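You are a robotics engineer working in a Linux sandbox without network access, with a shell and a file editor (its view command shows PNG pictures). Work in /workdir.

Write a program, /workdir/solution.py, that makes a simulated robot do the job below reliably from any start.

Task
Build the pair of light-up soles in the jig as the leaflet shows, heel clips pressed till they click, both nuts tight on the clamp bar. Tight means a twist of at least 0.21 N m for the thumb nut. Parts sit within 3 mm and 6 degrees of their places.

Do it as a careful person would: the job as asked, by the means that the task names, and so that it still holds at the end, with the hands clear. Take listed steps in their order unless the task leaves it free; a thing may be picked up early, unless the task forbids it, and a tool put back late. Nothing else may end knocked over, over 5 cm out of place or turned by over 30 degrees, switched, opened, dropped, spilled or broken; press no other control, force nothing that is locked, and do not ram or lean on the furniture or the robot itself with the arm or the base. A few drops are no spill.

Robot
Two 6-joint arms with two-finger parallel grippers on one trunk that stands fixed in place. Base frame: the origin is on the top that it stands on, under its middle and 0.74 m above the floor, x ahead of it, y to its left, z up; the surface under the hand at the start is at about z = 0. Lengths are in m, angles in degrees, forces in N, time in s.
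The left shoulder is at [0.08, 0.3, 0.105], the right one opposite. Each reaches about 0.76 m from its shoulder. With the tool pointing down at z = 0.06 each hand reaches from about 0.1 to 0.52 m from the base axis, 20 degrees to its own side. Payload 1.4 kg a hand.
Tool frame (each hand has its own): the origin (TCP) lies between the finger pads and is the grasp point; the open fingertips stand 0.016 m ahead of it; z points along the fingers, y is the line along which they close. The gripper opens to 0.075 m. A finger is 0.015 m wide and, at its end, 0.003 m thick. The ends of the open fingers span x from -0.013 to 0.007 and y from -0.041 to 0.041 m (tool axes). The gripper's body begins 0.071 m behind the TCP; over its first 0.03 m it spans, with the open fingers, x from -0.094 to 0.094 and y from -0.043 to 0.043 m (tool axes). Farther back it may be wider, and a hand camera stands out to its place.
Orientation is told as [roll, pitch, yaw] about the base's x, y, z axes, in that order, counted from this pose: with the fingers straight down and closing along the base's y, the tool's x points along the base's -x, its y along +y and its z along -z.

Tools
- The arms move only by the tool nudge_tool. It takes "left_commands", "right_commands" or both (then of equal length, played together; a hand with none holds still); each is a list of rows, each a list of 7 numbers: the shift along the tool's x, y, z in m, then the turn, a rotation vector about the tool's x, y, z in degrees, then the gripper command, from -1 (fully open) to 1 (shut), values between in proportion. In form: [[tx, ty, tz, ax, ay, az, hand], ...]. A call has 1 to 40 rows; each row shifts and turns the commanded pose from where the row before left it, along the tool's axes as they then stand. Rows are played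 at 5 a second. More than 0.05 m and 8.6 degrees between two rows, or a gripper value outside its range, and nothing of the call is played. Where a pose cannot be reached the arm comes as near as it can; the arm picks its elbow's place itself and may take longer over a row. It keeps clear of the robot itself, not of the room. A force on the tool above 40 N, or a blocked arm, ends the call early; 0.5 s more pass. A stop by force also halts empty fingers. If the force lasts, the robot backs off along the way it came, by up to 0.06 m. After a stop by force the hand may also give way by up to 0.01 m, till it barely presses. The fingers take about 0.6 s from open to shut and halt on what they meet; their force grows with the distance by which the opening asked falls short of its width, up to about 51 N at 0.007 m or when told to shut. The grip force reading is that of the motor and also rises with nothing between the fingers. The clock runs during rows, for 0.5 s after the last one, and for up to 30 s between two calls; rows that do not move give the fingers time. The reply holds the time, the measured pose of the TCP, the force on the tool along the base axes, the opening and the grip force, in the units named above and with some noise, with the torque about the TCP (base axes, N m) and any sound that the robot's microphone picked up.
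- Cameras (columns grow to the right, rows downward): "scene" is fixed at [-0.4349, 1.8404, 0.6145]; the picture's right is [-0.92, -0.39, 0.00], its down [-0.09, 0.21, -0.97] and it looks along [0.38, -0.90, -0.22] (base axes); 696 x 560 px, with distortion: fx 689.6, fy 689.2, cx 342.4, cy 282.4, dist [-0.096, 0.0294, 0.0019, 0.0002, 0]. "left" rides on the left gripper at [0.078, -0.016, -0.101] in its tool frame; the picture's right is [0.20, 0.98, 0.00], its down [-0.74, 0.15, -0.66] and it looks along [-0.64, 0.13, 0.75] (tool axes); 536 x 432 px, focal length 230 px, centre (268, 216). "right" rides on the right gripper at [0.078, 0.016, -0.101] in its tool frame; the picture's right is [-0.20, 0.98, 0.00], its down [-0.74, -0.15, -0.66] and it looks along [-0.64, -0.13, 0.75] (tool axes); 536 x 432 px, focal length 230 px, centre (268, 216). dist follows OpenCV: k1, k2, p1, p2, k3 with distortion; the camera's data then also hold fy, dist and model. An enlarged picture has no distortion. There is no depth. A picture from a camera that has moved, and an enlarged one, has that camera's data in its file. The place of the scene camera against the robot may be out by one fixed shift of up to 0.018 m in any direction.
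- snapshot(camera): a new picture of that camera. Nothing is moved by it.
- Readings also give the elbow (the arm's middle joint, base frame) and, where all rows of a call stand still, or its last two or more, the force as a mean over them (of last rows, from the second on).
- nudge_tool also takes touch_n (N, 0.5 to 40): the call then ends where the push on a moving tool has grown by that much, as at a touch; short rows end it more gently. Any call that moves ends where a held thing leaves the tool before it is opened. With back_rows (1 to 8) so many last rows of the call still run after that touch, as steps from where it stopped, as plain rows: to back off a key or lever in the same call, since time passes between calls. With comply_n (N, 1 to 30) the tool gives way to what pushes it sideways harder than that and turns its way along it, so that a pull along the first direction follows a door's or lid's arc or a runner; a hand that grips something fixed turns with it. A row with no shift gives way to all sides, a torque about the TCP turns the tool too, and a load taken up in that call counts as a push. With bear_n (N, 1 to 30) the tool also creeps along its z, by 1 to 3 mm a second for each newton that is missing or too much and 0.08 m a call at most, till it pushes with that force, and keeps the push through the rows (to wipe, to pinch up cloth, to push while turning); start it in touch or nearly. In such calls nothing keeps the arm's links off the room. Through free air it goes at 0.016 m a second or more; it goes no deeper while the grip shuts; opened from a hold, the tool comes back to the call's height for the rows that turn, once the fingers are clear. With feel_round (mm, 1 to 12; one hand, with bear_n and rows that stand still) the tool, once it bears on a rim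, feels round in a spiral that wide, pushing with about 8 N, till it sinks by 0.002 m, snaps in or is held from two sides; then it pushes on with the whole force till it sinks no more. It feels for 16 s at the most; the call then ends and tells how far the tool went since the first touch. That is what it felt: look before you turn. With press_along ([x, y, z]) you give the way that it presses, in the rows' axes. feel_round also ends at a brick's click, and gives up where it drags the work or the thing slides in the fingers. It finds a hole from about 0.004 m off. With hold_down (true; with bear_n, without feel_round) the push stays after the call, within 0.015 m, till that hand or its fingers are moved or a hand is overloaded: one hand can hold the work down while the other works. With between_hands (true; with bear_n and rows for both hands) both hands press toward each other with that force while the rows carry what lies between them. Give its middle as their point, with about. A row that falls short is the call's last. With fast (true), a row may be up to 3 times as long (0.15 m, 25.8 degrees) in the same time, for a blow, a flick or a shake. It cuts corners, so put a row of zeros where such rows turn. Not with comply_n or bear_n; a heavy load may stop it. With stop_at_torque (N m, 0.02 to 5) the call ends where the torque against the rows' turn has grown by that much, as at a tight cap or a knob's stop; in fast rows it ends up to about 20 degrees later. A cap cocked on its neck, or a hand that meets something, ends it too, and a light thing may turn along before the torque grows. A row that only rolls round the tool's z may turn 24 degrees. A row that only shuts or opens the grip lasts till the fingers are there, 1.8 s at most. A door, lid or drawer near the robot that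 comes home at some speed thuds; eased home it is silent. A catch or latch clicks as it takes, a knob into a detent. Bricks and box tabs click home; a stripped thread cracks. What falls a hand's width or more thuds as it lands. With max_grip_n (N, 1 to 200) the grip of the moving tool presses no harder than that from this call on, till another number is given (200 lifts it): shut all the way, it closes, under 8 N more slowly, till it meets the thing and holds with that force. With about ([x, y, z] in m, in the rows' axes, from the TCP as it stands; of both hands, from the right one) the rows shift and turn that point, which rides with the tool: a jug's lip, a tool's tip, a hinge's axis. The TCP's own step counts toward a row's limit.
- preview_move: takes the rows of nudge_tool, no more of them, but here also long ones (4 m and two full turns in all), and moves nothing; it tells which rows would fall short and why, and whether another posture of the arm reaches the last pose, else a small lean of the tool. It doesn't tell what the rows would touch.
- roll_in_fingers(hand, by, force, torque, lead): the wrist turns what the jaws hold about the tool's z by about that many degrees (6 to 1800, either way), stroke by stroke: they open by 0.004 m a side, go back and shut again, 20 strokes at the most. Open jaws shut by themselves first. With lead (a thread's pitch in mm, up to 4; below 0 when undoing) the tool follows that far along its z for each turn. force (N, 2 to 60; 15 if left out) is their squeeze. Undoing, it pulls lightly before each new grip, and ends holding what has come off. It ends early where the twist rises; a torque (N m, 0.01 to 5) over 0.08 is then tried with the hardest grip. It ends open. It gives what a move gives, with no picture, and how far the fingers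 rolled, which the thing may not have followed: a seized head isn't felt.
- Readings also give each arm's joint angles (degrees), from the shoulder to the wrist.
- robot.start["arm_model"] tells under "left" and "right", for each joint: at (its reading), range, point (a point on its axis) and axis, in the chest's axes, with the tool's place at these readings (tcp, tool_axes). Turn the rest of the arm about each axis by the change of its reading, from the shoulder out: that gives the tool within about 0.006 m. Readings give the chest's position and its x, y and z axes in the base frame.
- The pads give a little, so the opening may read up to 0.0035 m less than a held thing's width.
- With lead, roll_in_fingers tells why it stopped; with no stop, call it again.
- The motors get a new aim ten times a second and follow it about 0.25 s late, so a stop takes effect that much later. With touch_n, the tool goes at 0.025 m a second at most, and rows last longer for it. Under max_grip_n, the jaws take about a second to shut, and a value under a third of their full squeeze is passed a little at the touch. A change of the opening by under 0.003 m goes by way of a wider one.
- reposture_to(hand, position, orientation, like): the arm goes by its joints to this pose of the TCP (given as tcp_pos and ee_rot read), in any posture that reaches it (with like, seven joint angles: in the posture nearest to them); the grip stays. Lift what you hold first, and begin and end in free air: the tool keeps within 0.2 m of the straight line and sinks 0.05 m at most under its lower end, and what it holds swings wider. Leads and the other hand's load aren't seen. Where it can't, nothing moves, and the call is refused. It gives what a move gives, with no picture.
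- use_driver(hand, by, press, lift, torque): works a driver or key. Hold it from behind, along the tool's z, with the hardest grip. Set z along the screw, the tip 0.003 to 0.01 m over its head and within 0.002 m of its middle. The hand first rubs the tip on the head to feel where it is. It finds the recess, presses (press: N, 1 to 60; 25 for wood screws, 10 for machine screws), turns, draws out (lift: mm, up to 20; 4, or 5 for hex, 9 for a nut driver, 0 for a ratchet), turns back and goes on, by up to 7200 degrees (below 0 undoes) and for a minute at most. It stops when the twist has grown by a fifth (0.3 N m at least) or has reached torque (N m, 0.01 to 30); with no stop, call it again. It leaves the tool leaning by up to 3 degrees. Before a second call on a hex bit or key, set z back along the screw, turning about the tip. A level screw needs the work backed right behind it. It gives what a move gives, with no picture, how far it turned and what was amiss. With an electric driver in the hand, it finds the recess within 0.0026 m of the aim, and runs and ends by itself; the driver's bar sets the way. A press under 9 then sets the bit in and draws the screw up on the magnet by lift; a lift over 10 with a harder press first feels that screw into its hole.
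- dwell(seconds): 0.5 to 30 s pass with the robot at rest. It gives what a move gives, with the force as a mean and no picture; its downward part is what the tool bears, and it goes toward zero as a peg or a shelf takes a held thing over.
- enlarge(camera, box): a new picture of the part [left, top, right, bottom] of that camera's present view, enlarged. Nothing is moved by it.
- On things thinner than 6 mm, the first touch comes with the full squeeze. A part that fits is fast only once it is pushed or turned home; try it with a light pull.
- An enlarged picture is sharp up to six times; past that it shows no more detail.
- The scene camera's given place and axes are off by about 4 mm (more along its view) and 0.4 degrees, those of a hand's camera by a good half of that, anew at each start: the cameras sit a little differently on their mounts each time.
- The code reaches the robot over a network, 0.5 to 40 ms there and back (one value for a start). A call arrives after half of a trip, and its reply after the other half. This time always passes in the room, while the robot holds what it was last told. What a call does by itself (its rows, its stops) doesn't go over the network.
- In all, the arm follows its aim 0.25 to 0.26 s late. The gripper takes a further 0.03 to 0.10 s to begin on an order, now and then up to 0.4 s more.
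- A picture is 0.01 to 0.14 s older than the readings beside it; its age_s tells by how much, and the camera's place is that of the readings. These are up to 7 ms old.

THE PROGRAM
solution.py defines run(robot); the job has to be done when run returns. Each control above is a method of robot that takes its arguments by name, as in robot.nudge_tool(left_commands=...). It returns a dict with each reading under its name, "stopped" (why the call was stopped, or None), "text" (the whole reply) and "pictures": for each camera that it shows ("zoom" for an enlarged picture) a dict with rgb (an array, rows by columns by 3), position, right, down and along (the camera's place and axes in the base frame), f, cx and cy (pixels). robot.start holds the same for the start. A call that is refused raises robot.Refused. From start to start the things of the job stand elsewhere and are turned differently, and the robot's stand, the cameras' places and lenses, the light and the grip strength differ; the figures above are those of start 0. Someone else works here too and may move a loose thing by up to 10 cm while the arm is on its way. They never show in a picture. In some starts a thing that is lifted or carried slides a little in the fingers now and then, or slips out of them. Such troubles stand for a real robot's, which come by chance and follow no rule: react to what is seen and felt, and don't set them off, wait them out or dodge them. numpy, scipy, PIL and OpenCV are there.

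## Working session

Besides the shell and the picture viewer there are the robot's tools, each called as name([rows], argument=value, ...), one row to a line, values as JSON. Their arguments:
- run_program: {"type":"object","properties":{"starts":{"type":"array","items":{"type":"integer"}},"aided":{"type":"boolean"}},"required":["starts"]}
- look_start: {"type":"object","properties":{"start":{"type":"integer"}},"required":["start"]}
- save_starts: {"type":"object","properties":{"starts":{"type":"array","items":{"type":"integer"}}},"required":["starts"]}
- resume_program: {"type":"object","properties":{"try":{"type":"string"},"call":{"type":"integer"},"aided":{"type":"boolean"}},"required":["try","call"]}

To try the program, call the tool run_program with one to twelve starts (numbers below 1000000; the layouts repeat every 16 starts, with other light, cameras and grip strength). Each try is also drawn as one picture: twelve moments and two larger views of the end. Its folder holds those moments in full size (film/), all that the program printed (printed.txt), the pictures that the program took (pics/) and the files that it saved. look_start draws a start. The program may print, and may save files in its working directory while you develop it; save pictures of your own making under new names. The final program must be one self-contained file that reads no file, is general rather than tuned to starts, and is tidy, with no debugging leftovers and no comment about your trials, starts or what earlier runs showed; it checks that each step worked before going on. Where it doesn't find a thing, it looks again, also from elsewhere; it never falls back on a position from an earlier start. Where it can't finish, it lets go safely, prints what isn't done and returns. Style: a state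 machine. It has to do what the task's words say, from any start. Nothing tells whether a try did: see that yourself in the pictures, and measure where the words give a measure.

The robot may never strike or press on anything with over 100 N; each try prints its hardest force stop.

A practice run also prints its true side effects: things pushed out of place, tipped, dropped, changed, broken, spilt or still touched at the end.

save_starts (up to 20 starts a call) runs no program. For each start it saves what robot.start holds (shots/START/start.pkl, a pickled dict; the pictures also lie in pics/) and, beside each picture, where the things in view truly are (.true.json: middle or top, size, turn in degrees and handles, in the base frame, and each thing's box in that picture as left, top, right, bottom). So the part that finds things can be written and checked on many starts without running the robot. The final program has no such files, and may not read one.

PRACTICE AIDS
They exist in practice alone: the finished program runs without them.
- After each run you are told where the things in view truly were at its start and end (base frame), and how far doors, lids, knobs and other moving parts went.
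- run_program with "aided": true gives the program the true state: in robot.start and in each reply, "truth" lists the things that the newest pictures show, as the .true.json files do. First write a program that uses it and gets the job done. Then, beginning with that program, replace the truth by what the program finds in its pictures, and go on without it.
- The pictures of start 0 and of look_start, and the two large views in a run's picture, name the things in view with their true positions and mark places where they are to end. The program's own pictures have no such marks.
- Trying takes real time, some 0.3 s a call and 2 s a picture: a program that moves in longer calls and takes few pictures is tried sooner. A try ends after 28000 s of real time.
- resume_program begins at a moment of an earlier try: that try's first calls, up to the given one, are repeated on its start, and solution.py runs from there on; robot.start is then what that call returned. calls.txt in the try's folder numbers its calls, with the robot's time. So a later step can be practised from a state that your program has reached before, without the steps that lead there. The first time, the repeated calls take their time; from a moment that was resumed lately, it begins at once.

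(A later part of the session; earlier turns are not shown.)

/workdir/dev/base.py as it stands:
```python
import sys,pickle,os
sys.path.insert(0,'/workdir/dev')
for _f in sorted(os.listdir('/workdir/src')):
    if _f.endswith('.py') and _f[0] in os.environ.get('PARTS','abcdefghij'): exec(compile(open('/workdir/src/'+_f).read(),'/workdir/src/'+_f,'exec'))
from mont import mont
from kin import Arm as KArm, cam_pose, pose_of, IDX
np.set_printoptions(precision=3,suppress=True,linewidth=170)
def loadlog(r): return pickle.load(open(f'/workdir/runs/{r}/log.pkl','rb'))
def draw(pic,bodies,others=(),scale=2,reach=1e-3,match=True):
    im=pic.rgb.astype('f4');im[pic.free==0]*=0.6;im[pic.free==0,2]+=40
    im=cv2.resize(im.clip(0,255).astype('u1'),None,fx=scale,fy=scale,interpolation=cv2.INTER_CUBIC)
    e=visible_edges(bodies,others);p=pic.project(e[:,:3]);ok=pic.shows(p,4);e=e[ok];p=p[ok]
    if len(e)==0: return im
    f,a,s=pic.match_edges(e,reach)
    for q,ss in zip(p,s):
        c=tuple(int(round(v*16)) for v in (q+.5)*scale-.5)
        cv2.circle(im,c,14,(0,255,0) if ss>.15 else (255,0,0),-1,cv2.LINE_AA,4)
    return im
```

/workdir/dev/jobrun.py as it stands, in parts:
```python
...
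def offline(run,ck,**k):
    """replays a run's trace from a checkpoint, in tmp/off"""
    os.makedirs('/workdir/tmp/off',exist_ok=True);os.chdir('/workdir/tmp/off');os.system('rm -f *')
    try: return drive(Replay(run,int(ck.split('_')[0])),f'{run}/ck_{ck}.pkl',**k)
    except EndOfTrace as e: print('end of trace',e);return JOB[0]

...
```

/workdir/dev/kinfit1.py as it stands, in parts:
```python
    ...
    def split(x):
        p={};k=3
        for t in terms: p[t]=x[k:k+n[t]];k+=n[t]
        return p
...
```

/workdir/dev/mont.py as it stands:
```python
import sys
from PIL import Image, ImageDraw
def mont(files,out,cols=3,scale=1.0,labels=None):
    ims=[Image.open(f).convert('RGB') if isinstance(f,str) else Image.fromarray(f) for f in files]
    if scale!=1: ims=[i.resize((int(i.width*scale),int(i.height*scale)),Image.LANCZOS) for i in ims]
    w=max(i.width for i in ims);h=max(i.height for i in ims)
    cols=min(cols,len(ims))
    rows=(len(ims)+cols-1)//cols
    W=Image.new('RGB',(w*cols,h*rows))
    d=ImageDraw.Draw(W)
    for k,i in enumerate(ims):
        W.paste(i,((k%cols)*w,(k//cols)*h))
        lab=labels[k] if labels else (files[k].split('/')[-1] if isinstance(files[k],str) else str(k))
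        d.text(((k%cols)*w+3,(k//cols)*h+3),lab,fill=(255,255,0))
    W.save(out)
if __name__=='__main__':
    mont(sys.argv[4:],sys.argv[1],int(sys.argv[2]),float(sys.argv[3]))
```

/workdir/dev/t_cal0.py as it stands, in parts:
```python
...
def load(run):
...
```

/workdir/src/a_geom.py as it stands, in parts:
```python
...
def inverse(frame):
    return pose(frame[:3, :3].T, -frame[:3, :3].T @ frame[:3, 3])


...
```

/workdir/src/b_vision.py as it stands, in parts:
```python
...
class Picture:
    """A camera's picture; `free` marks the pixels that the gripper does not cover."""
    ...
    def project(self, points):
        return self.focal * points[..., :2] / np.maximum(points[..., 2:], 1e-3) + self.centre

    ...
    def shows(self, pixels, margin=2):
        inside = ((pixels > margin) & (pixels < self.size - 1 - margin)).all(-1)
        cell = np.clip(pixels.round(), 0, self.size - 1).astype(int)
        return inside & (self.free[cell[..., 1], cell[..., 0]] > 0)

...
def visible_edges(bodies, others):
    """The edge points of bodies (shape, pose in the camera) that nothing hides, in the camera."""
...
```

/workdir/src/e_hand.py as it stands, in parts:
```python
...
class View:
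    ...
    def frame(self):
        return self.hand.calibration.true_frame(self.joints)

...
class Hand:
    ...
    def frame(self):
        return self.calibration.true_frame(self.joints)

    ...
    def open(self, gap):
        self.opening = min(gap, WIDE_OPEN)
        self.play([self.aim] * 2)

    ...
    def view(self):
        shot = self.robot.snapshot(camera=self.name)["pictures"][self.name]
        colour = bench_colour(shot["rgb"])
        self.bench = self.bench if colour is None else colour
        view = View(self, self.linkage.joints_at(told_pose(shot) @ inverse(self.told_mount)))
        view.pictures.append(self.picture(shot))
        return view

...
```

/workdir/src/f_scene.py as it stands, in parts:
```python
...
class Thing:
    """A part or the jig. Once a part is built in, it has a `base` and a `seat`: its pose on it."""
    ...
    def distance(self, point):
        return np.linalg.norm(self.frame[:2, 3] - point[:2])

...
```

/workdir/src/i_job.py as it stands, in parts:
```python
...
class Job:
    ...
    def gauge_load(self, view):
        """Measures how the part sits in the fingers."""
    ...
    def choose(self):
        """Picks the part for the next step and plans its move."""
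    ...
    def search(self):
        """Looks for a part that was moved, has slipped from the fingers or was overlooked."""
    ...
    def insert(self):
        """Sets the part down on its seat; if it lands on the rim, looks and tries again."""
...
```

```bash
cd /workdir; ls runs/024_start{33,37,54,48,42}/v*.png | tr '\n' ' ' | sed 's#runs/024_start##g'; python -c "
import sys;sys.path.insert(0,'dev')
from mont import mont
mont(['runs/024_start33/v0341_spot.png','runs/024_start37/v0512_spot.png','runs/024_start54/v0550_spot.png'],'tmp/a.png',1,.75)"
```

```text
33/v0196_midsole0.4.png 33/v0196_midsole4.png 33/v0228_trouble.png 33/v0246_midsole0.4.png 33/v0249_midsole0.4.png 33/v0263_midsole0.4.png 33/v0321_load.png 33/v0321_midsole0.4.png 33/v0324_load.png 33/v0324_midsole0.4.png 33/v0341_spot.png 33/v0346_spot.png 33/v0351_spot.png 33/v0356_spot.png 33/v0361_spot.png 33/v0366_spot.png 33/v0371_spot.png 33/v0376_spot.png 37/v0251_load.png 37/v0314_spot.png 37/v0330_load.png 37/v0368_load.png 37/v0371_load.png 37/v0411_shank0.4.png 37/v0423_load.png 37/v0426_trouble.png 37/v0447_load.png 37/v0459_shank0.4.png 37/v0512_spot.png 37/v0517_spot.png 37/v0522_spot.png 37/v0527_spot.png 37/v0532_spot.png 37/v0537_spot.png 37/v0542_spot.png 37/v0547_spot.png 42/v0221_midsole0.4.png 42/v0221_midsole4.png 42/v0277_midsole0.4.png 42/v0280_midsole0.4.png 42/v0292_midsole0.4.png 42/v0321_load.png 42/v0324_load.png 42/v0364_load.png 42/v0364_midsole0.4.png 42/v0367_load.png 42/v0367_midsole0.4.png 42/v0396_load.png 42/v0399_load.png 42/v0456_shank0.4.png 42/v0469_trouble.png 42/v0489_load.png 42/v0534_load.png 42/v0537_load.png 42/v0579_load.png 42/v0582_load.png 42/v0629_midsole0.4.png 42/v0629_trouble.png 42/v0650_midsole0.4.png 42/v0650_trouble.png 42/v0662_spot.png 42/v0674_midsole0.4.png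 42/v0674_trouble.png 42/v0685_spot.png 42/v0694_midsole0.4.png 48/v0219_midsole0.4.png 48/v0219_midsole4.png 48/v0219_trouble.png 48/v0348_trouble.png 54/v0120_trouble.png 54/v0258_midsole0.4.png 54/v0258_midsole4.png 54/v0335_midsole0.4.png 54/v0338_midsole0.4.png 54/v0377_load.png 54/v0380_load.png 54/v0420_load.png 54/v0423_load.png 54/v0471_shank0.4.png 54/v0487_load.png 54/v0500_shank0.4.png 54/v0550_spot.png 54/v0555_spot.png 54/v0560_spot.png 54/v0565_spot.png 54/v0570_spot.png 54/v0575_spot.png 54/v0580_spot.png 54/v0585_spot.png 
```

View /workdir/tmp/a.png

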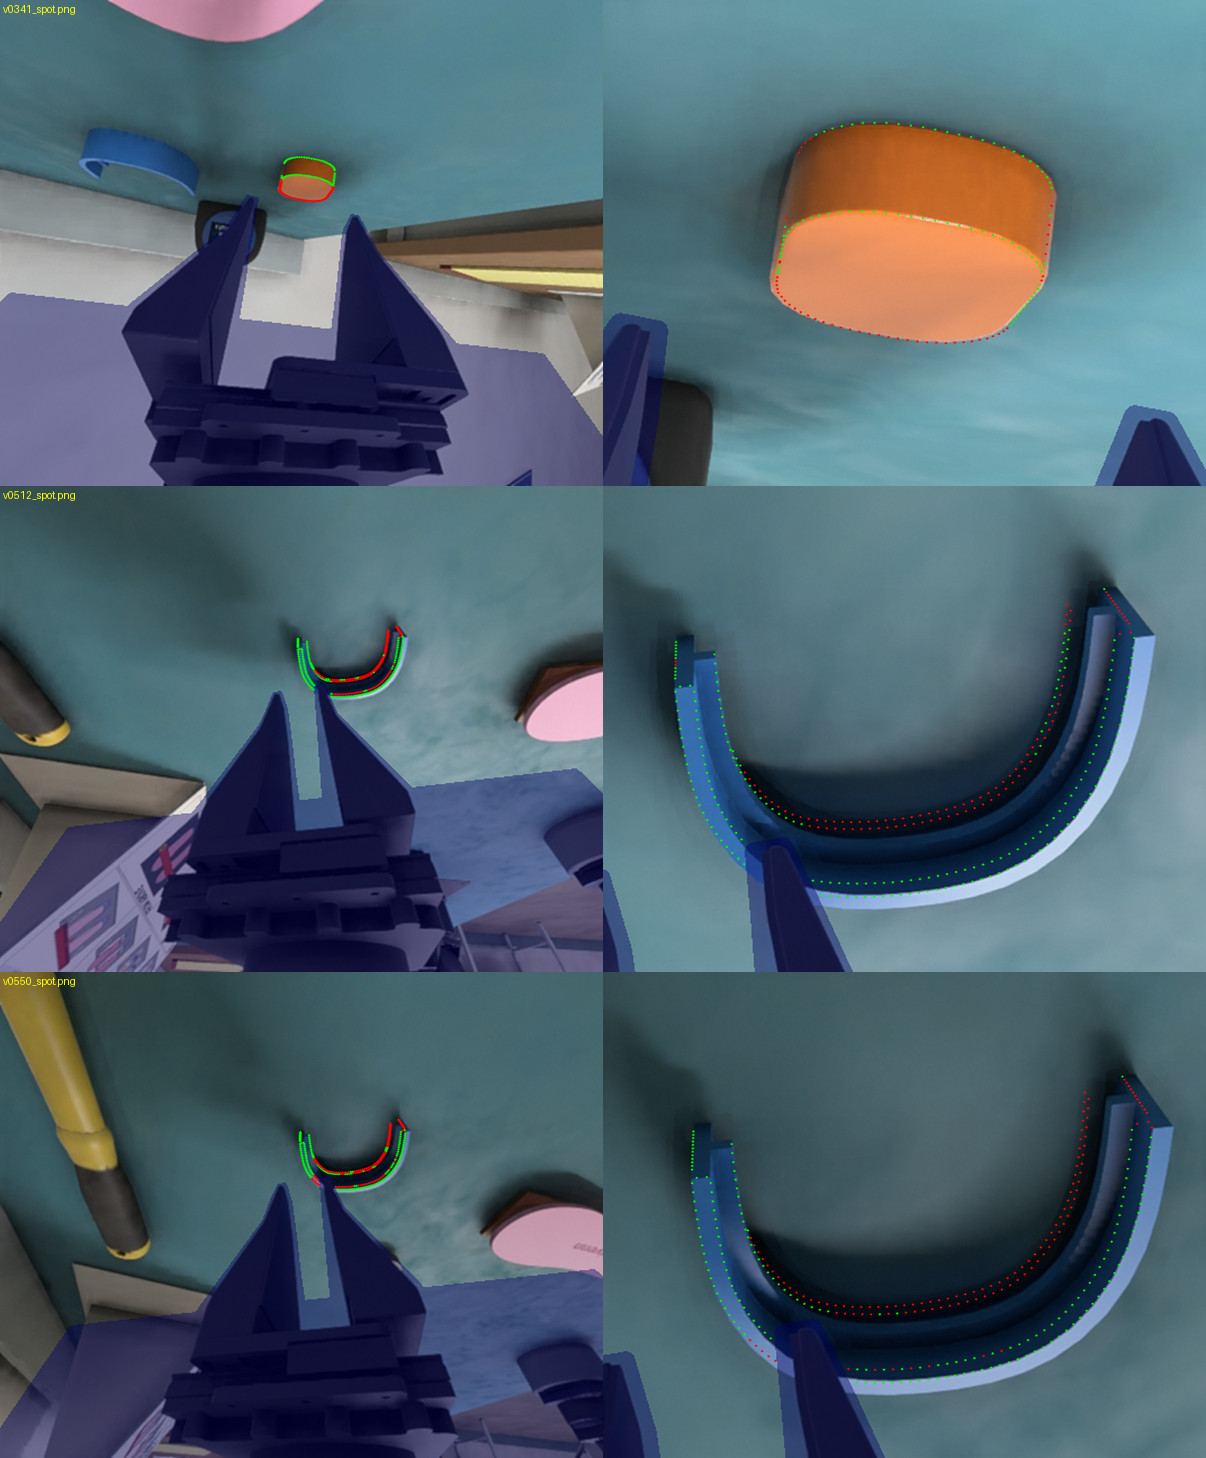

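```bash
cd /workdir; cp -r src bak/src2; python -c "
import sys;sys.path.insert(0,'dev')
from mont import mont
mont(['runs/024_start37/v0426_trouble.png','runs/024_start42/v0469_trouble.png','runs/024_start48/v0219_midsole4.png'],'tmp/a.png',1,.75)"; sed -n '/== fit (.midsole., 1)/,/^!!/p' runs/024_start48/log.txt | cut -c1-200
```

```text
== fit ('midsole', 1) [192] t=299 
   [195] load n=1 sup 0.99 seen 627 step [ 0.1   0.02  0.55  0.31 -0.04  0.07] 
   [195] gauge jig z1.5 sup 0.98 seen 722 step [ 0.29 -1.19 -1.45  0.08 -0.35  0.18]
        -> rel [-2.14  2.27 36.08  0.1   0.17 -0.08]
   [198] load n=1 sup 1.00 seen 627 step [ 0.01  0.01  0.04  0.07  0.02 -0.  ] 
   [198] gauge jig z1.5 sup 0.95 seen 686 step [ 0.12  0.09  0.11 -0.08 -0.11 -0.03]
        -> rel [-0.97  1.67 15.09  0.35  0.28 -0.16]
== insert ('midsole', 1) [198] t=305 
   [204] settled [-0.22 -0.97 -0.28 -0.06 -0.02 -0.08]
   [205] r {'bear_n': 4} rel [-0.73 -0.48  8.74  0.04 -0.02 -0.07] F [0.9 1.1 3.5] T -0.02 gap 59.1 
   [207] load n=1 sup 0.99 seen 631 step [-0.01 -0.01  0.03 -0.02  0.19 -0.  ] 
   [207] gauge jig z1.5 sup 0.93 seen 710 step [-0.19  0.75 -0.23  0.04 -0.01  0.06]
        -> rel [-0.53 -1.22  8.89 -0.03  0.18 -0.14]
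   [211] settled [-0.37 -0.1   0.2   0.06 -0.01 -0.04]
   [212] r {'bear_n': 4} rel [ 1.25  0.76  7.01  0.42 -0.61 -0.06] F [-0.3  0.   1.5] T 0.01 gap 59.1 
   [213] r {'bear_n': 4} rel [ 1.06  0.58  4.94  0.52 -0.62 -0.05] F [0.3 0.  4.1] T 0.03 gap 59.1 
== let_go ('midsole', 1) [213] t=319 
   [214] r {'bear_n': 7} rel [ 1.2   0.3   4.82  0.61 -0.73 -0.06] F [0.7 0.5 7.6] T -0.04 gap 59.1 
== check ('midsole', 1) [217] t=324 
   [219] gauge jig z1.5 sup 0.91 seen 824 step [-0.5   0.17  0.13 -0.07  0.02  0.14]
   [219] gauge midsole z4 sup 0.60 seen 1006 step [ 0.56 -0.46  2.51 -0.17  0.92 -0.74]
   [219] gauge midsole z0.4 sup 0.53 seen 992 step [ 1.08 -0.7   1.04 -0.11  0.23 -0.7 ]
   [219] gauge midsole z0.4 sup 0.53 seen 992 step [ 1.08 -0.7   1.04 -0.11  0.23 -0.7 ]
!! check: the midsole in the jig does not look as it should
```

View /workdir/tmp/a.png

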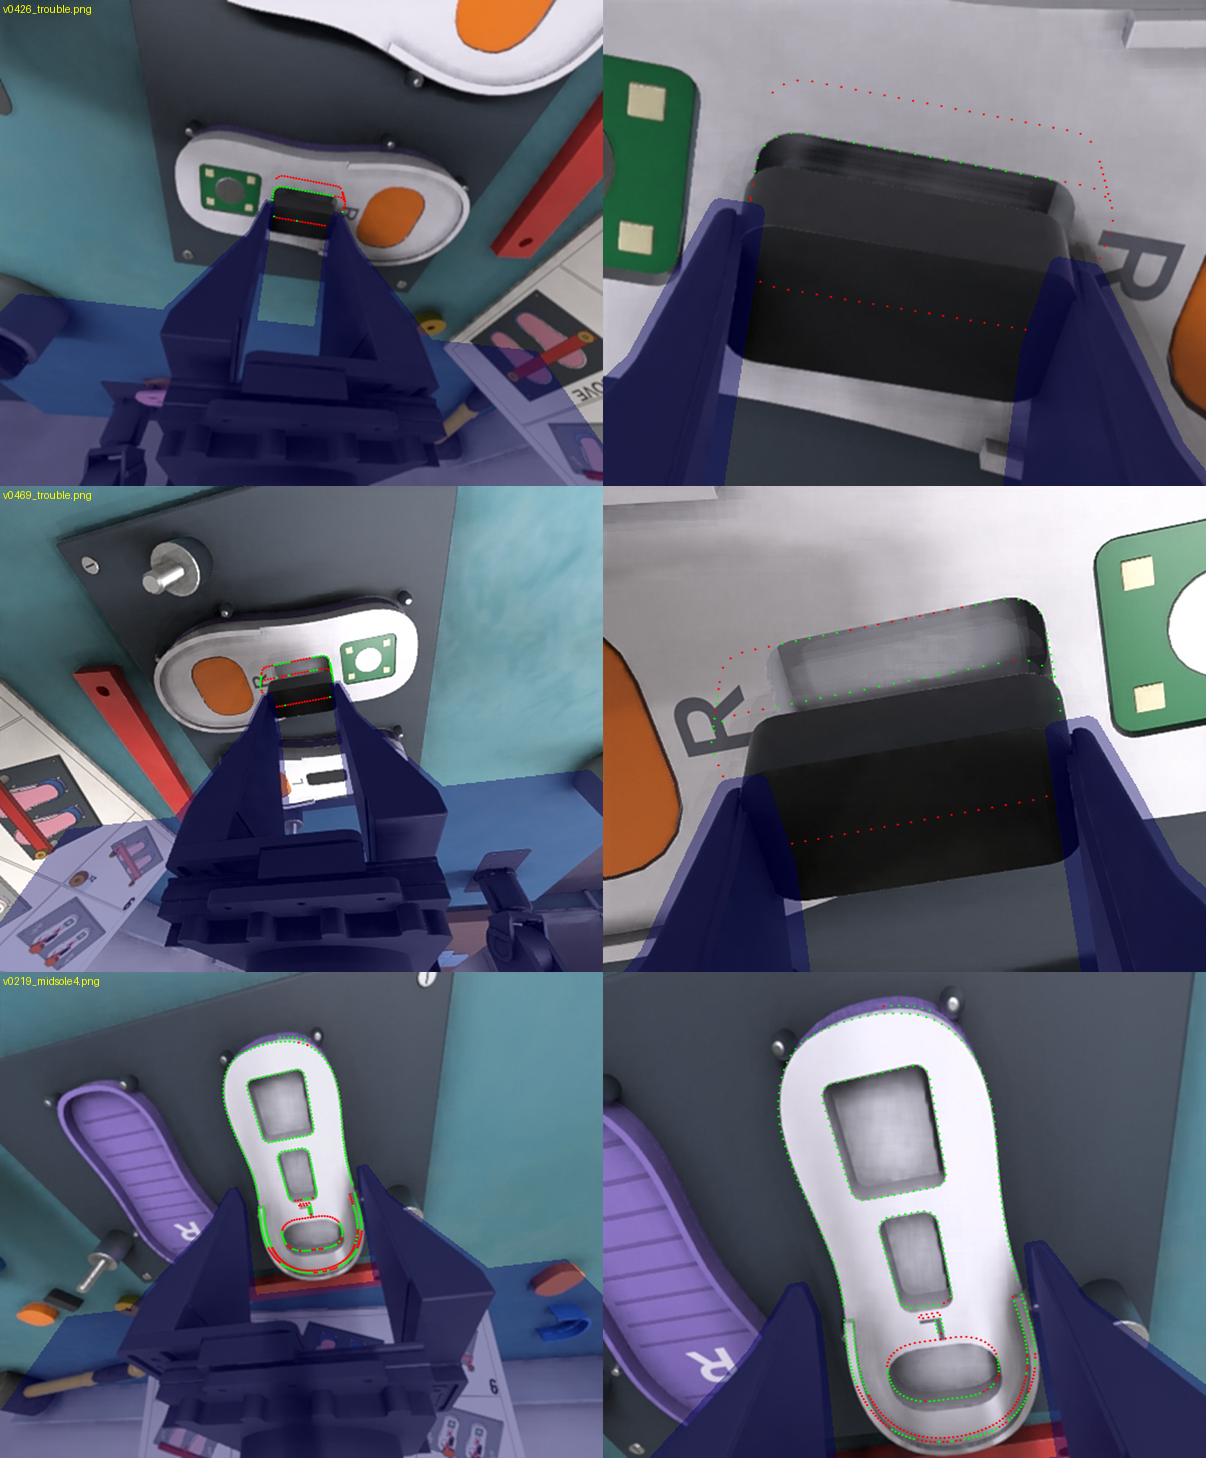

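```bash
cd /workdir; cat > dev/st.py <<'E'
import re,sys,collections,numpy as np
num=lambda s:[float(x) for x in s.split()]
rows=collections.defaultdict(list)
for run in sys.argv[1:]:
    state=step=None;cur=None
    for l in open(f'/workdir/runs/{run}/log.txt'):
        m=re.match(r"== (\w+) \('([\w ]+)', (-?\d)\) \[(\d+)\]",l)
        if m:
            state,step=m[1],m[2]
            if state=='fit': cur=dict(run=run[9:]+'@'+m[4],peck=[],z=None,chk=[],load=[],last=None);rows[step].append(cur)
            continue
        if cur is None: continue
        m=re.search(r"'bear_n': (\d+)\} rel \[(.*?)\] F \[(.*?)\]",l)
        if m and state in('insert','snap','let_go'):
            cur['last']=num(m[2])
            if state=='insert': cur['peck'][-1]=cur['last']
        if 'settled' in l and state=='insert': cur['peck'].append(None)
        m=re.search(r"load n=\d sup ([\d.]+)",l)
        if m: cur['load'].append(float(m[1]))
        m=re.search(r"gauge ([\w ]+) z([\d.]+) sup ([\d.]+) seen (\d+) step \[(.*?)\]",l)
        if m and state=='check' and m[1]==step: cur['chk'].append((float(m[3]),num(m[5])))
for step,R in rows.items():
    print('#',step)
    for c in R:
        if not c['peck']: print('  ',c['run'],'-- load',c['load']);continue
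        ch=c['chk']
        print('  ',c['run'].ljust(7),'pecks',' '.join(f'{p[2]:.1f}' for p in c['peck'] if p),'| end',' '.join(f'{v:.1f}' for v in c['last']),'| ld %.2f'%min(c['load']),('| free %.2f z%.1f t%.1f firm %.2f d%.1f'%(ch[0][0],ch[0][1][2],np.hypot(*ch[0][1][3:5]),ch[1][0],np.hypot(*ch[1][1][:2])) if len(ch)>1 else ''))
E
python dev/st.py 024_start{42,43,48,33,35,37,54}
```

```text
# outsole
   42@119  pecks -0.2 | end 0.7 0.5 -0.3 0.2 -0.3 -0.1 | ld 0.96 | free 1.00 z0.1 t0.1 firm 1.00 d0.7
   42@154  pecks -0.1 | end 0.7 0.8 -0.3 0.1 0.1 -0.2 | ld 0.98 | free 1.00 z-0.0 t0.1 firm 1.00 d0.9
   43@117  pecks 0.1 | end 0.8 0.1 -0.0 0.0 -0.3 0.1 | ld 0.98 | free 1.00 z0.1 t0.0 firm 1.00 d0.3
   43@151  pecks -0.0 | end 1.0 -0.5 -0.2 0.1 -0.1 0.1 | ld 0.99 | free 1.00 z0.0 t0.1 firm 1.00 d0.9
   48@120  pecks 0.3 | end 0.1 -0.2 0.3 0.4 -0.5 -0.1 | ld 0.98 | free 0.99 z-0.0 t0.1 firm 0.99 d0.8
   48@152  pecks -1.0 | end 0.7 -0.2 -1.1 0.1 -0.1 -0.1 | ld 0.98 | free 1.00 z-0.8 t0.5 firm 1.00 d0.3
   33@121  pecks -0.1 | end 1.1 0.4 -0.2 -0.1 -0.1 -0.2 | ld 0.97 | free 1.00 z0.2 t0.3 firm 1.00 d0.5
   33@148  pecks -0.2 | end 0.8 0.0 -0.5 -0.1 0.0 -0.3 | ld 0.97 | free 1.00 z0.1 t0.0 firm 1.00 d0.9
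   35@119  pecks -0.4 | end 0.9 0.7 -0.5 -0.0 -0.1 -0.0 | ld 0.96 | free 1.00 z0.1 t0.1 firm 1.00 d0.9
   35@150  pecks -1.4 | end 0.2 0.7 -1.6 0.0 0.1 -0.0 | ld 0.97 | free 0.99 z-0.7 t0.6 firm 0.99 d0.4
   37@120  pecks -0.1 | end 0.3 -0.1 -0.2 -0.1 -0.4 -0.1 | ld 0.98 | free 1.00 z0.2 t0.1 firm 1.00 d0.4
   37@149  pecks -0.4 | end -0.4 0.2 -0.4 -0.0 -0.2 -0.0 | ld 0.96 | free 1.00 z0.3 t0.1 firm 1.00 d1.3
   54@119 -- load []
   54@135  pecks 0.2 | end 0.7 0.6 0.2 -0.1 -0.2 0.1 | ld 0.98 | free 1.00 z0.2 t0.2 firm 1.00 d0.8
   54@164  pecks 0.0 | end 1.2 -0.9 -0.1 -0.2 -0.5 0.1 | ld 0.98 | free 1.00 z0.1 t0.1 firm 1.00 d0.9
# midsole
   42@196  pecks 6.5 5.6 | end 0.9 -0.1 3.6 0.2 -0.4 0.1 | ld 0.98 | free 0.71 z2.1 t1.7 firm 0.67 d0.9
   42@230  pecks 2.8 | end 0.4 0.3 1.8 0.2 -0.1 -0.1 | ld 0.97 | free 0.99 z0.2 t0.1 firm 0.99 d0.8
   43@177  pecks 7.8 3.6 | end 0.8 0.3 3.3 0.0 -0.5 0.0 | ld 0.99 | free 1.00 z0.3 t0.1 firm 1.00 d0.2
   43@211  pecks -0.2 | end 0.6 0.2 -0.4 0.0 -0.1 0.1 | ld 0.98 | free 1.00 z0.1 t0.0 firm 1.00 d0.5
   48@192  pecks 8.7 4.9 | end 1.2 0.3 4.8 0.6 -0.7 -0.1 | ld 0.99 | free 0.60 z2.5 t0.9 firm 0.53 d1.3
   33@177  pecks 3.7 | end 0.7 0.6 3.6 0.1 -0.6 0.1 | ld 0.98 | free 0.66 z2.4 t2.1 firm 0.62 d0.6
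   33@206  pecks 0.1 | end 0.3 -0.4 -0.1 -0.2 -0.2 0.3 | ld 0.98 | free 1.00 z0.3 t0.1 firm 1.00 d0.5
   35@174  pecks 5.4 | end -0.1 0.7 2.8 0.3 0.1 -0.0 | ld 0.97 | free 1.00 z0.8 t0.1 firm 1.00 d0.7
   35@204  pecks -0.1 | end 0.9 0.9 -0.3 0.3 -0.3 0.1 | ld 0.97 | free 0.98 z0.4 t0.1 firm 0.98 d0.8
   37@174  pecks -0.1 | end 1.1 0.3 -0.1 0.1 -0.7 -0.1 | ld 0.96 | free 1.00 z0.6 t0.2 firm 1.00 d0.8
   37@203  pecks -0.0 | end 0.7 -0.5 -0.0 -0.2 -0.2 -0.1 | ld 0.95 | free 1.00 z0.3 t0.1 firm 1.00 d0.6
   54@210  pecks 0.1 | end 0.1 -0.2 0.0 0.0 -0.3 -0.2 | ld 0.96 | free 0.99 z0.3 t0.2 firm 0.99 d0.7
   54@238  pecks 3.2 | end 1.5 0.3 3.1 -0.2 -0.5 0.1 | ld 0.96 | free 0.68 z2.1 t1.2 firm 0.66 d0.9
# light module
   42@274  pecks 6.5 | end 0.7 1.3 6.3 0.0 -0.1 0.0 | ld 0.76 | free 0.96 z-0.4 t1.6 firm 0.97 d0.9
   42@318  pecks 6.1 | end 1.0 0.6 5.8 0.1 -0.5 -0.1 | ld 0.69 | free 0.98 z-0.6 t1.0 firm 0.98 d0.3
   43@237  pecks 5.4 | end 1.3 -0.3 5.2 -0.0 -0.5 -0.1 | ld 0.83 | free 0.98 z0.3 t0.2 firm 0.99 d0.6
   43@350  pecks 4.7 | end 0.3 -0.2 4.6 0.1 -0.4 0.1 | ld 0.77 | free 0.97 z-0.3 t0.8 firm 0.98 d0.4
   33@243  pecks 4.9 | end -1.2 -0.4 4.6 -0.0 0.9 0.1 | ld 0.85 | free 0.97 z-0.1 t1.5 firm 0.95 d0.5
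   33@288  pecks 5.9 | end 1.0 -0.7 5.8 -0.1 -0.2 0.0 | ld 0.87 | free 0.84 z-0.9 t0.9 firm 0.84 d0.5
   35@249  pecks 5.5 | end 0.6 1.3 5.3 0.1 -0.1 -0.2 | ld 0.79 | free 0.93 z-0.8 t0.2 firm 0.93 d0.4
   35@276  pecks 5.2 | end -0.3 -0.6 5.0 0.1 0.3 -0.0 | ld 0.70 | free 0.98 z-0.5 t0.6 firm 0.97 d0.4
   37@245  pecks 4.7 | end 0.3 0.1 4.7 -0.1 -0.3 0.1 | ld 0.72 | free 0.82 z-0.7 t0.3 firm 0.82 d0.4
   37@295  pecks 5.3 | end 0.5 -0.4 5.2 -0.2 -0.3 -0.1 | ld 0.89 | free 0.99 z0.1 t0.6 firm 0.97 d0.7
   54@288  pecks 4.7 | end -0.6 0.3 4.6 -0.1 0.3 -0.1 | ld 0.86 | free 0.97 z-0.1 t1.2 firm 0.98 d0.6
   54@332  pecks 6.2 | end 0.2 0.0 6.1 -0.1 -0.5 -0.1 | ld 0.86 | free 0.96 z-0.4 t0.6 firm 0.98 d0.6
# gel pad
   42@361  pecks 5.2 | end 1.7 1.4 5.1 0.3 -0.7 -0.0 | ld 0.67 | free 1.00 z-3.0 t0.6 firm 0.93 d0.5
   42@393  pecks 2.5 | end 1.7 0.1 2.0 0.2 -0.5 0.1 | ld 0.58 | free 0.95 z-1.3 t0.3 firm 0.92 d0.4
   43@374  pecks 9.9 9.7 5.0 | end 0.8 0.8 4.7 -0.1 0.4 0.0 | ld 0.62 | free 0.93 z-1.8 t1.1 firm 0.87 d0.7
   43@438  pecks 9.4 | end -2.4 -0.2 9.2 0.1 0.8 0.2 | ld 0.70 | free 0.96 z-1.3 t1.0 firm 0.88 d0.2
   33@318  pecks 5.0 | end -0.4 0.9 5.0 -0.2 0.5 -0.1 | ld 0.61 | free 0.90 z-2.1 t0.7 firm 0.83 d0.3
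   35@324  pecks 9.9 9.6 6.1 | end -0.1 0.9 5.9 0.1 0.0 0.1 | ld 0.61 | free 0.97 z-1.9 t0.7 firm 0.92 d0.2
   35@367  pecks 5.0 | end -1.0 -0.1 4.8 0.1 0.1 0.1 | ld 0.55 | free 0.95 z-1.3 t0.2 firm 0.90 d0.2
   37@324  pecks 6.2 | end -0.0 -0.2 6.0 -0.1 -0.4 0.1 | ld 0.65 | free 0.96 z-1.2 t1.1 firm 0.84 d0.1
   37@365  pecks 9.4 | end 0.2 0.1 9.5 0.0 -0.1 -0.1 | ld 0.64 | free 0.96 z-1.7 t0.7 firm 0.91 d0.2
   54@374  pecks 3.8 | end -1.2 -0.3 3.7 -0.0 0.6 0.2 | ld 0.64 | free 0.91 z-1.7 t0.9 firm 0.87 d0.5
   54@417  pecks 7.0 | end 0.5 -0.6 6.9 -0.1 -0.3 -0.0 | ld 0.66 | free 0.97 z-1.4 t0.9 firm 0.87 d0.3
# arch shank
   42@439  pecks 5.3 | end -0.7 -0.2 5.2 -0.1 0.3 -0.1 | ld 0.83 | free 0.94 z5.2 t1.8 firm 0.69 d0.5
   42@465 -- load []
   42@486  pecks 5.4 | end 0.7 0.1 5.4 0.1 -0.0 -0.0 | ld 0.71 | free 0.91 z2.3 t1.5 firm 0.86 d0.5
   43@469  pecks 6.1 | end -0.9 -0.4 5.9 -0.1 0.3 -0.1 | ld 0.80 | free 1.00 z5.4 t2.1 firm 0.76 d0.5
   43@499  pecks 5.5 | end 0.2 0.1 5.2 0.0 -0.1 -0.1 | ld 0.76 | free 0.94 z1.0 t1.9 firm 0.94 d0.6
   35@412  pecks 6.3 | end 0.2 0.9 6.2 0.5 -0.1 0.2 | ld 0.75 | free 0.85 z2.6 t1.4 firm 0.68 d0.6
   35@445  pecks 5.7 | end 1.0 0.3 5.3 0.1 -0.1 0.1 | ld 0.66 | free 0.87 z-0.3 t1.4 firm 0.90 d0.2
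   37@395  pecks 6.8 | end 0.9 -0.2 6.7 0.1 -0.7 0.0 | ld 0.82 | free 0.97 z5.2 t1.6 firm 0.54 d0.5
   37@420 -- load [0.51]
   37@441  pecks 6.8 | end 1.1 -0.4 6.7 -0.2 -0.5 -0.1 | ld 0.62 | free 0.97 z4.9 t1.6 firm 0.56 d0.4
   54@445  pecks 10.9 7.8 | end 1.2 0.2 7.7 0.0 -0.7 0.1 | ld 0.75 | free 0.99 z5.0 t1.0 firm 0.64 d0.6
   54@481  pecks 6.7 | end 0.1 0.3 6.4 -0.3 -0.6 0.2 | ld 0.67 | free 0.97 z3.9 t1.4 firm 0.58 d0.6
# heel clip
   42@531  pecks -0.8 | end 0.3 0.6 -1.6 0.1 -0.0 0.1 | ld 0.72 | free 0.92 z-0.1 t0.5 firm 0.90 d1.1
   42@576  pecks 6.0 -1.0 | end 0.5 0.9 -1.3 0.3 -0.4 -0.1 | ld 0.69 | free 0.90 z-0.1 t0.4 firm 0.89 d0.9
   43@545  pecks -1.2 | end 0.9 -0.4 -1.6 -0.1 -0.2 -0.0 | ld 0.79 | free 0.91 z-0.3 t0.3 firm 0.87 d0.9
   43@601  pecks -1.0 | end 1.0 0.5 -1.4 -0.2 -0.4 -0.1 | ld 0.74 | free 0.92 z-0.2 t0.2 firm 0.88 d1.0
   35@485  pecks -1.0 | end -0.5 1.2 -1.8 0.4 -0.0 0.1 | ld 0.72 | free 0.89 z-0.2 t0.4 firm 0.85 d1.0
   35@513  pecks -1.0 | end 0.9 0.7 -1.4 0.2 -0.5 0.2 | ld 0.66 | free 0.89 z-0.4 t0.4 firm 0.90 d0.9
   37@487  pecks -0.7 | end 0.6 0.3 -0.9 -0.0 -0.7 -0.1 | ld 0.77 | free 0.91 z-0.2 t0.3 firm 0.87 d0.9
   54@527  pecks -0.5 | end -0.3 -0.2 -0.7 -0.1 -0.7 0.1 | ld 0.78 | free 0.88 z-0.1 t0.6 firm 0.87 d0.9
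# insole
   42@626 -- load [0.88]
   42@647 -- load [0.86]
   42@670 -- load [0.89]
   42@690 -- load [0.85]
   43@649 -- load [0.98]
   43@670 -- load [0.98]
   43@690 -- load [0.96]
   43@711 -- load []
   35@559 -- load [0.91]
   35@577 -- load [0.94]
   35@597 -- load [0.95]
   35@619 -- load [0.96]
```

```bash
cd /workdir; cat > dev/harvest.py <<'E'
"""replays runs with the code they ran (SRC) and stores the inputs of the measuring steps"""
from jobrun import *
import glob
def key(shape): return next(k for k,v in SHAPES.items() if v is shape)
def packpic(p): return dict(png=cv2.imencode('.png',p.rgb,[cv2.IMWRITE_PNG_COMPRESSION,1])[1],free=np.packbits(p.free),focal=p.focal,centre=p.centre,bench=p.bench)
def harvest(run):
    D=[];cache={}
    def rec(tag,job,view,thing,frame,**k):
        if id(view) not in cache: cache[id(view)]=(view,[packpic(p) for p in view.pictures])
        h=view.hand
        others=[(key(o.shape),o.frame.copy()) for o in job.bench.things if o not in(thing,h.load) and o.distance(frame[:3,3])<.2]
        D.append(dict(tag=tag,run=run,n=job.robot.n,state=job.state,pics=cache[id(view)][1],key=key(thing.shape),frame=frame.copy(),hand=view.frame,mount=h.mount,gap=h.gap,others=others,load=h.load and (key(h.load.shape),h.hold.copy()),**k))
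    o=dict(gl=Job.gauge_load,sp=Job.spot,g=Job.gauge)
    def gl(j,v): rec('load',j,v,v.hand.load,v.frame@v.hand.hold);return o['gl'](j,v)
    def sp(j,v,t): rec('spot',j,v,t,t.frame,tilt=np.sqrt(v.hand.calibration.spread[3,3]));return o['sp'](j,v,t)
    def g(j,v,t,d,r): rec('gauge',j,v,t,t.frame,doubt=d,reach=r);return o['g'](j,v,t,d,r)
    Job.gauge_load,Job.spot,Job.gauge=gl,sp,g
    ck=sorted(glob.glob(f'/workdir/runs/{run}/ck_*choose.pkl'),key=lambda f:int(f.split('_')[-2]))[0]
    base.print=lambda *a:None
    import jobrun;jobrun.save=lambda *a:None;jobrun.pic=lambda *a:None
    offline(run,os.path.basename(ck)[3:-4])
    Job.gauge_load,Job.spot,Job.gauge=o['gl'],o['sp'],o['g']
    pickle.dump(D,open(f'/workdir/tmp/data_{run}.pkl','wb'));print(run,len(D))
if __name__=='__main__':
    for r in sys.argv[1:]: harvest(r)
E
cat > dev/data.py <<'E'
from devrun import *
import glob
def unpic(d):
    rgb=cv2.imdecode(d['png'],1);p=Picture(dict(rgb=rgb,f=d['focal'],cx=d['centre'][0]+.5,cy=d['centre'][1]+.5),d['bench'])
    p.free=np.unpackbits(d['free'])[:p.free.size].reshape(p.free.shape);return p
def items(tag=None,name=None,state=None,runs='*'):
    for f in sorted(glob.glob(f'/workdir/tmp/data_{runs}.pkl')):
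        for d in pickle.load(open(f,'rb')):
            if tag in(None,d['tag']) and name in(None,d['key'][0]) and state in(None,d['state']):
                d=dict(d);d['camera']=d['hand']@d['mount'];d['id']=f"{d['run'][9:]}@{d['n']}";yield d
def pics(d):
    if 'P' not in d: d['P']=[unpic(p) for p in d['pics']]
    return d['P']
def others_of(d):
    tc=inverse(d['camera']);o=[(SHAPES[k],tc@f) for k,f in d['others']]
    if d['load'] and d['tag']!='load': o.append((SHAPES[d['load'][0]],inverse(d['mount'])@d['load'][1]))
    return o
def crop(d,shape,frame,others=(),size=400,which=-1):
    p=pics(d)[which];e=visible_edges([(shape,frame)],others);px=p.project(e[:,:3]);ok=p.shows(px,4)
    if not ok.any(): return np.zeros((size,size,3),'u1')
    px=px[ok];c=(px.min(0)+px.max(0))/2;w=np.ptp(px,axis=0).max()*1.15+10;k=size/w
    im=draw(p,[(shape,frame)],others,scale=k)
    return cv2.getRectSubPix(im,(size,size),tuple(float(x) for x in c*k))
E
(python dev/harvest.py 024_start{42,43,33} & python dev/harvest.py 024_start{35,37,54,48}; wait) 2>&1 | tail; du -sh tmp/data*
```

```text
024_start43 153
end of trace 232 wanted nudge_tool
024_start33 37
end of trace 631 wanted snapshot
024_start35 151
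end of trace 551 wanted snapshot
024_start37 130
end of trace 589 wanted snapshot
024_start54 131
024_start48 30
11M	tmp/data_024_start33.pkl
38M	tmp/data_024_start35.pkl
36M	tmp/data_024_start37.pkl
42M	tmp/data_024_start42.pkl
41M	tmp/data_024_start43.pkl
8.7M	tmp/data_024_start48.pkl
36M	tmp/data_024_start54.pkl
```

```bash
cd /workdir; cat > dev/v_load.py <<'E'
from data import *
class FH: pass
def run_load(d):
    h=FH();h.mount=d['mount'];h.hold=d['load'][1].copy();h.load=Thing(*d['key'],np.eye(4));h.gap=d['gap'];v=FH();v.hand=h;v.pictures=pics(d)
    F=[];o=base.fit_edges
    def f(*a,**k): r=o(*a,**k);F.append(r);return r
    base.fit_edges=f
    try: Job.gauge_load(None,v);ok=True
    except Trouble: ok=False
    base.fit_edges=o
    b=max(F,key=lambda r:r.support)
    return ok,b,h.hold
if __name__=='__main__':
  ims=[]
  for name in sys.argv[2:]:
    L=list(items('load',name));L=L[::max(1,len(L)//int(sys.argv[1]))][:int(sys.argv[1])]
    for d in L:
        ok,b,hold=run_load(d);print(len(ims),name,d['id'],ok,round(b.support,2),d6(b.step),mm(d['gap']))
        ims.append(crop(d,SHAPES[d['key']],inverse(d['mount'])@hold))
  mont(ims,'/workdir/tmp/a.png',4,1)
E
python dev/v_load.py 4 "gel pad" "light module" "arch shank" "heel clip"
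```

```text
0 gel pad 35@327 True 0.63 [-1.31 -0.15 -1.27  0.06  0.47 -0.09] 32.7
1 gel pad 37@327 True 0.79 [-2.21  0.06 -1.16  0.22  0.67 -0.62] 42.9
2 gel pad 42@396 True 0.58 [ 1.43 -0.17 -1.2   0.05  0.44 -0.2 ] 42.7
3 gel pad 43@441 True 0.77 [ 1.39  0.23 -1.5  -0.05 -0.8   0.01] 33.0
4 light module 35@252 True 0.85 [ 1.43 -0.32 -2.   -0.01 -0.59  0.04] 26.9
5 light module 37@251 True 0.72 [ 0.39  0.02 -0.58  0.09 -0.24 -0.14] 27.0
6 light module 42@321 True 0.74 [ 2.08 -0.21 -1.07  0.09  0.12  0.06] 26.9
7 light module 43@356 True 0.77 [ 0.45 -0.1  -0.63 -0.01 -0.42 -0.2 ] 26.9
8 arch shank 35@415 True 0.91 [ 0.89 -0.18 -0.68  0.01 -0.44  0.1 ] 17.1
9 arch shank 37@423 True 0.51 [ 0.02  0.07 -0.66  0.02 -0.23 -0.1 ] 34.8
10 arch shank 42@469 False 0.47 [-8.41 -0.67  0.02 -0.02  5.21  0.48] 34.8
11 arch shank 43@505 True 0.76 [ 0.05 -0.01 -0.06  0.02  0.01  0.02] 16.8
12 heel clip 35@488 True 0.72 [-1.78 -0.16 -0.55  0.19  0.21  0.58] 65.1
13 heel clip 37@490 True 0.77 [ 1.45  0.16 -1.05 -0.1  -0.12 -0.76] 65.1
14 heel clip 42@579 True 0.7 [ 2.53 -0.12  0.32  0.01 -0.03  0.23] 65.4
15 heel clip 43@551 True 0.79 [ 0.   -0.03 -0.1  -0.15  0.08 -0.32] 65.1
```

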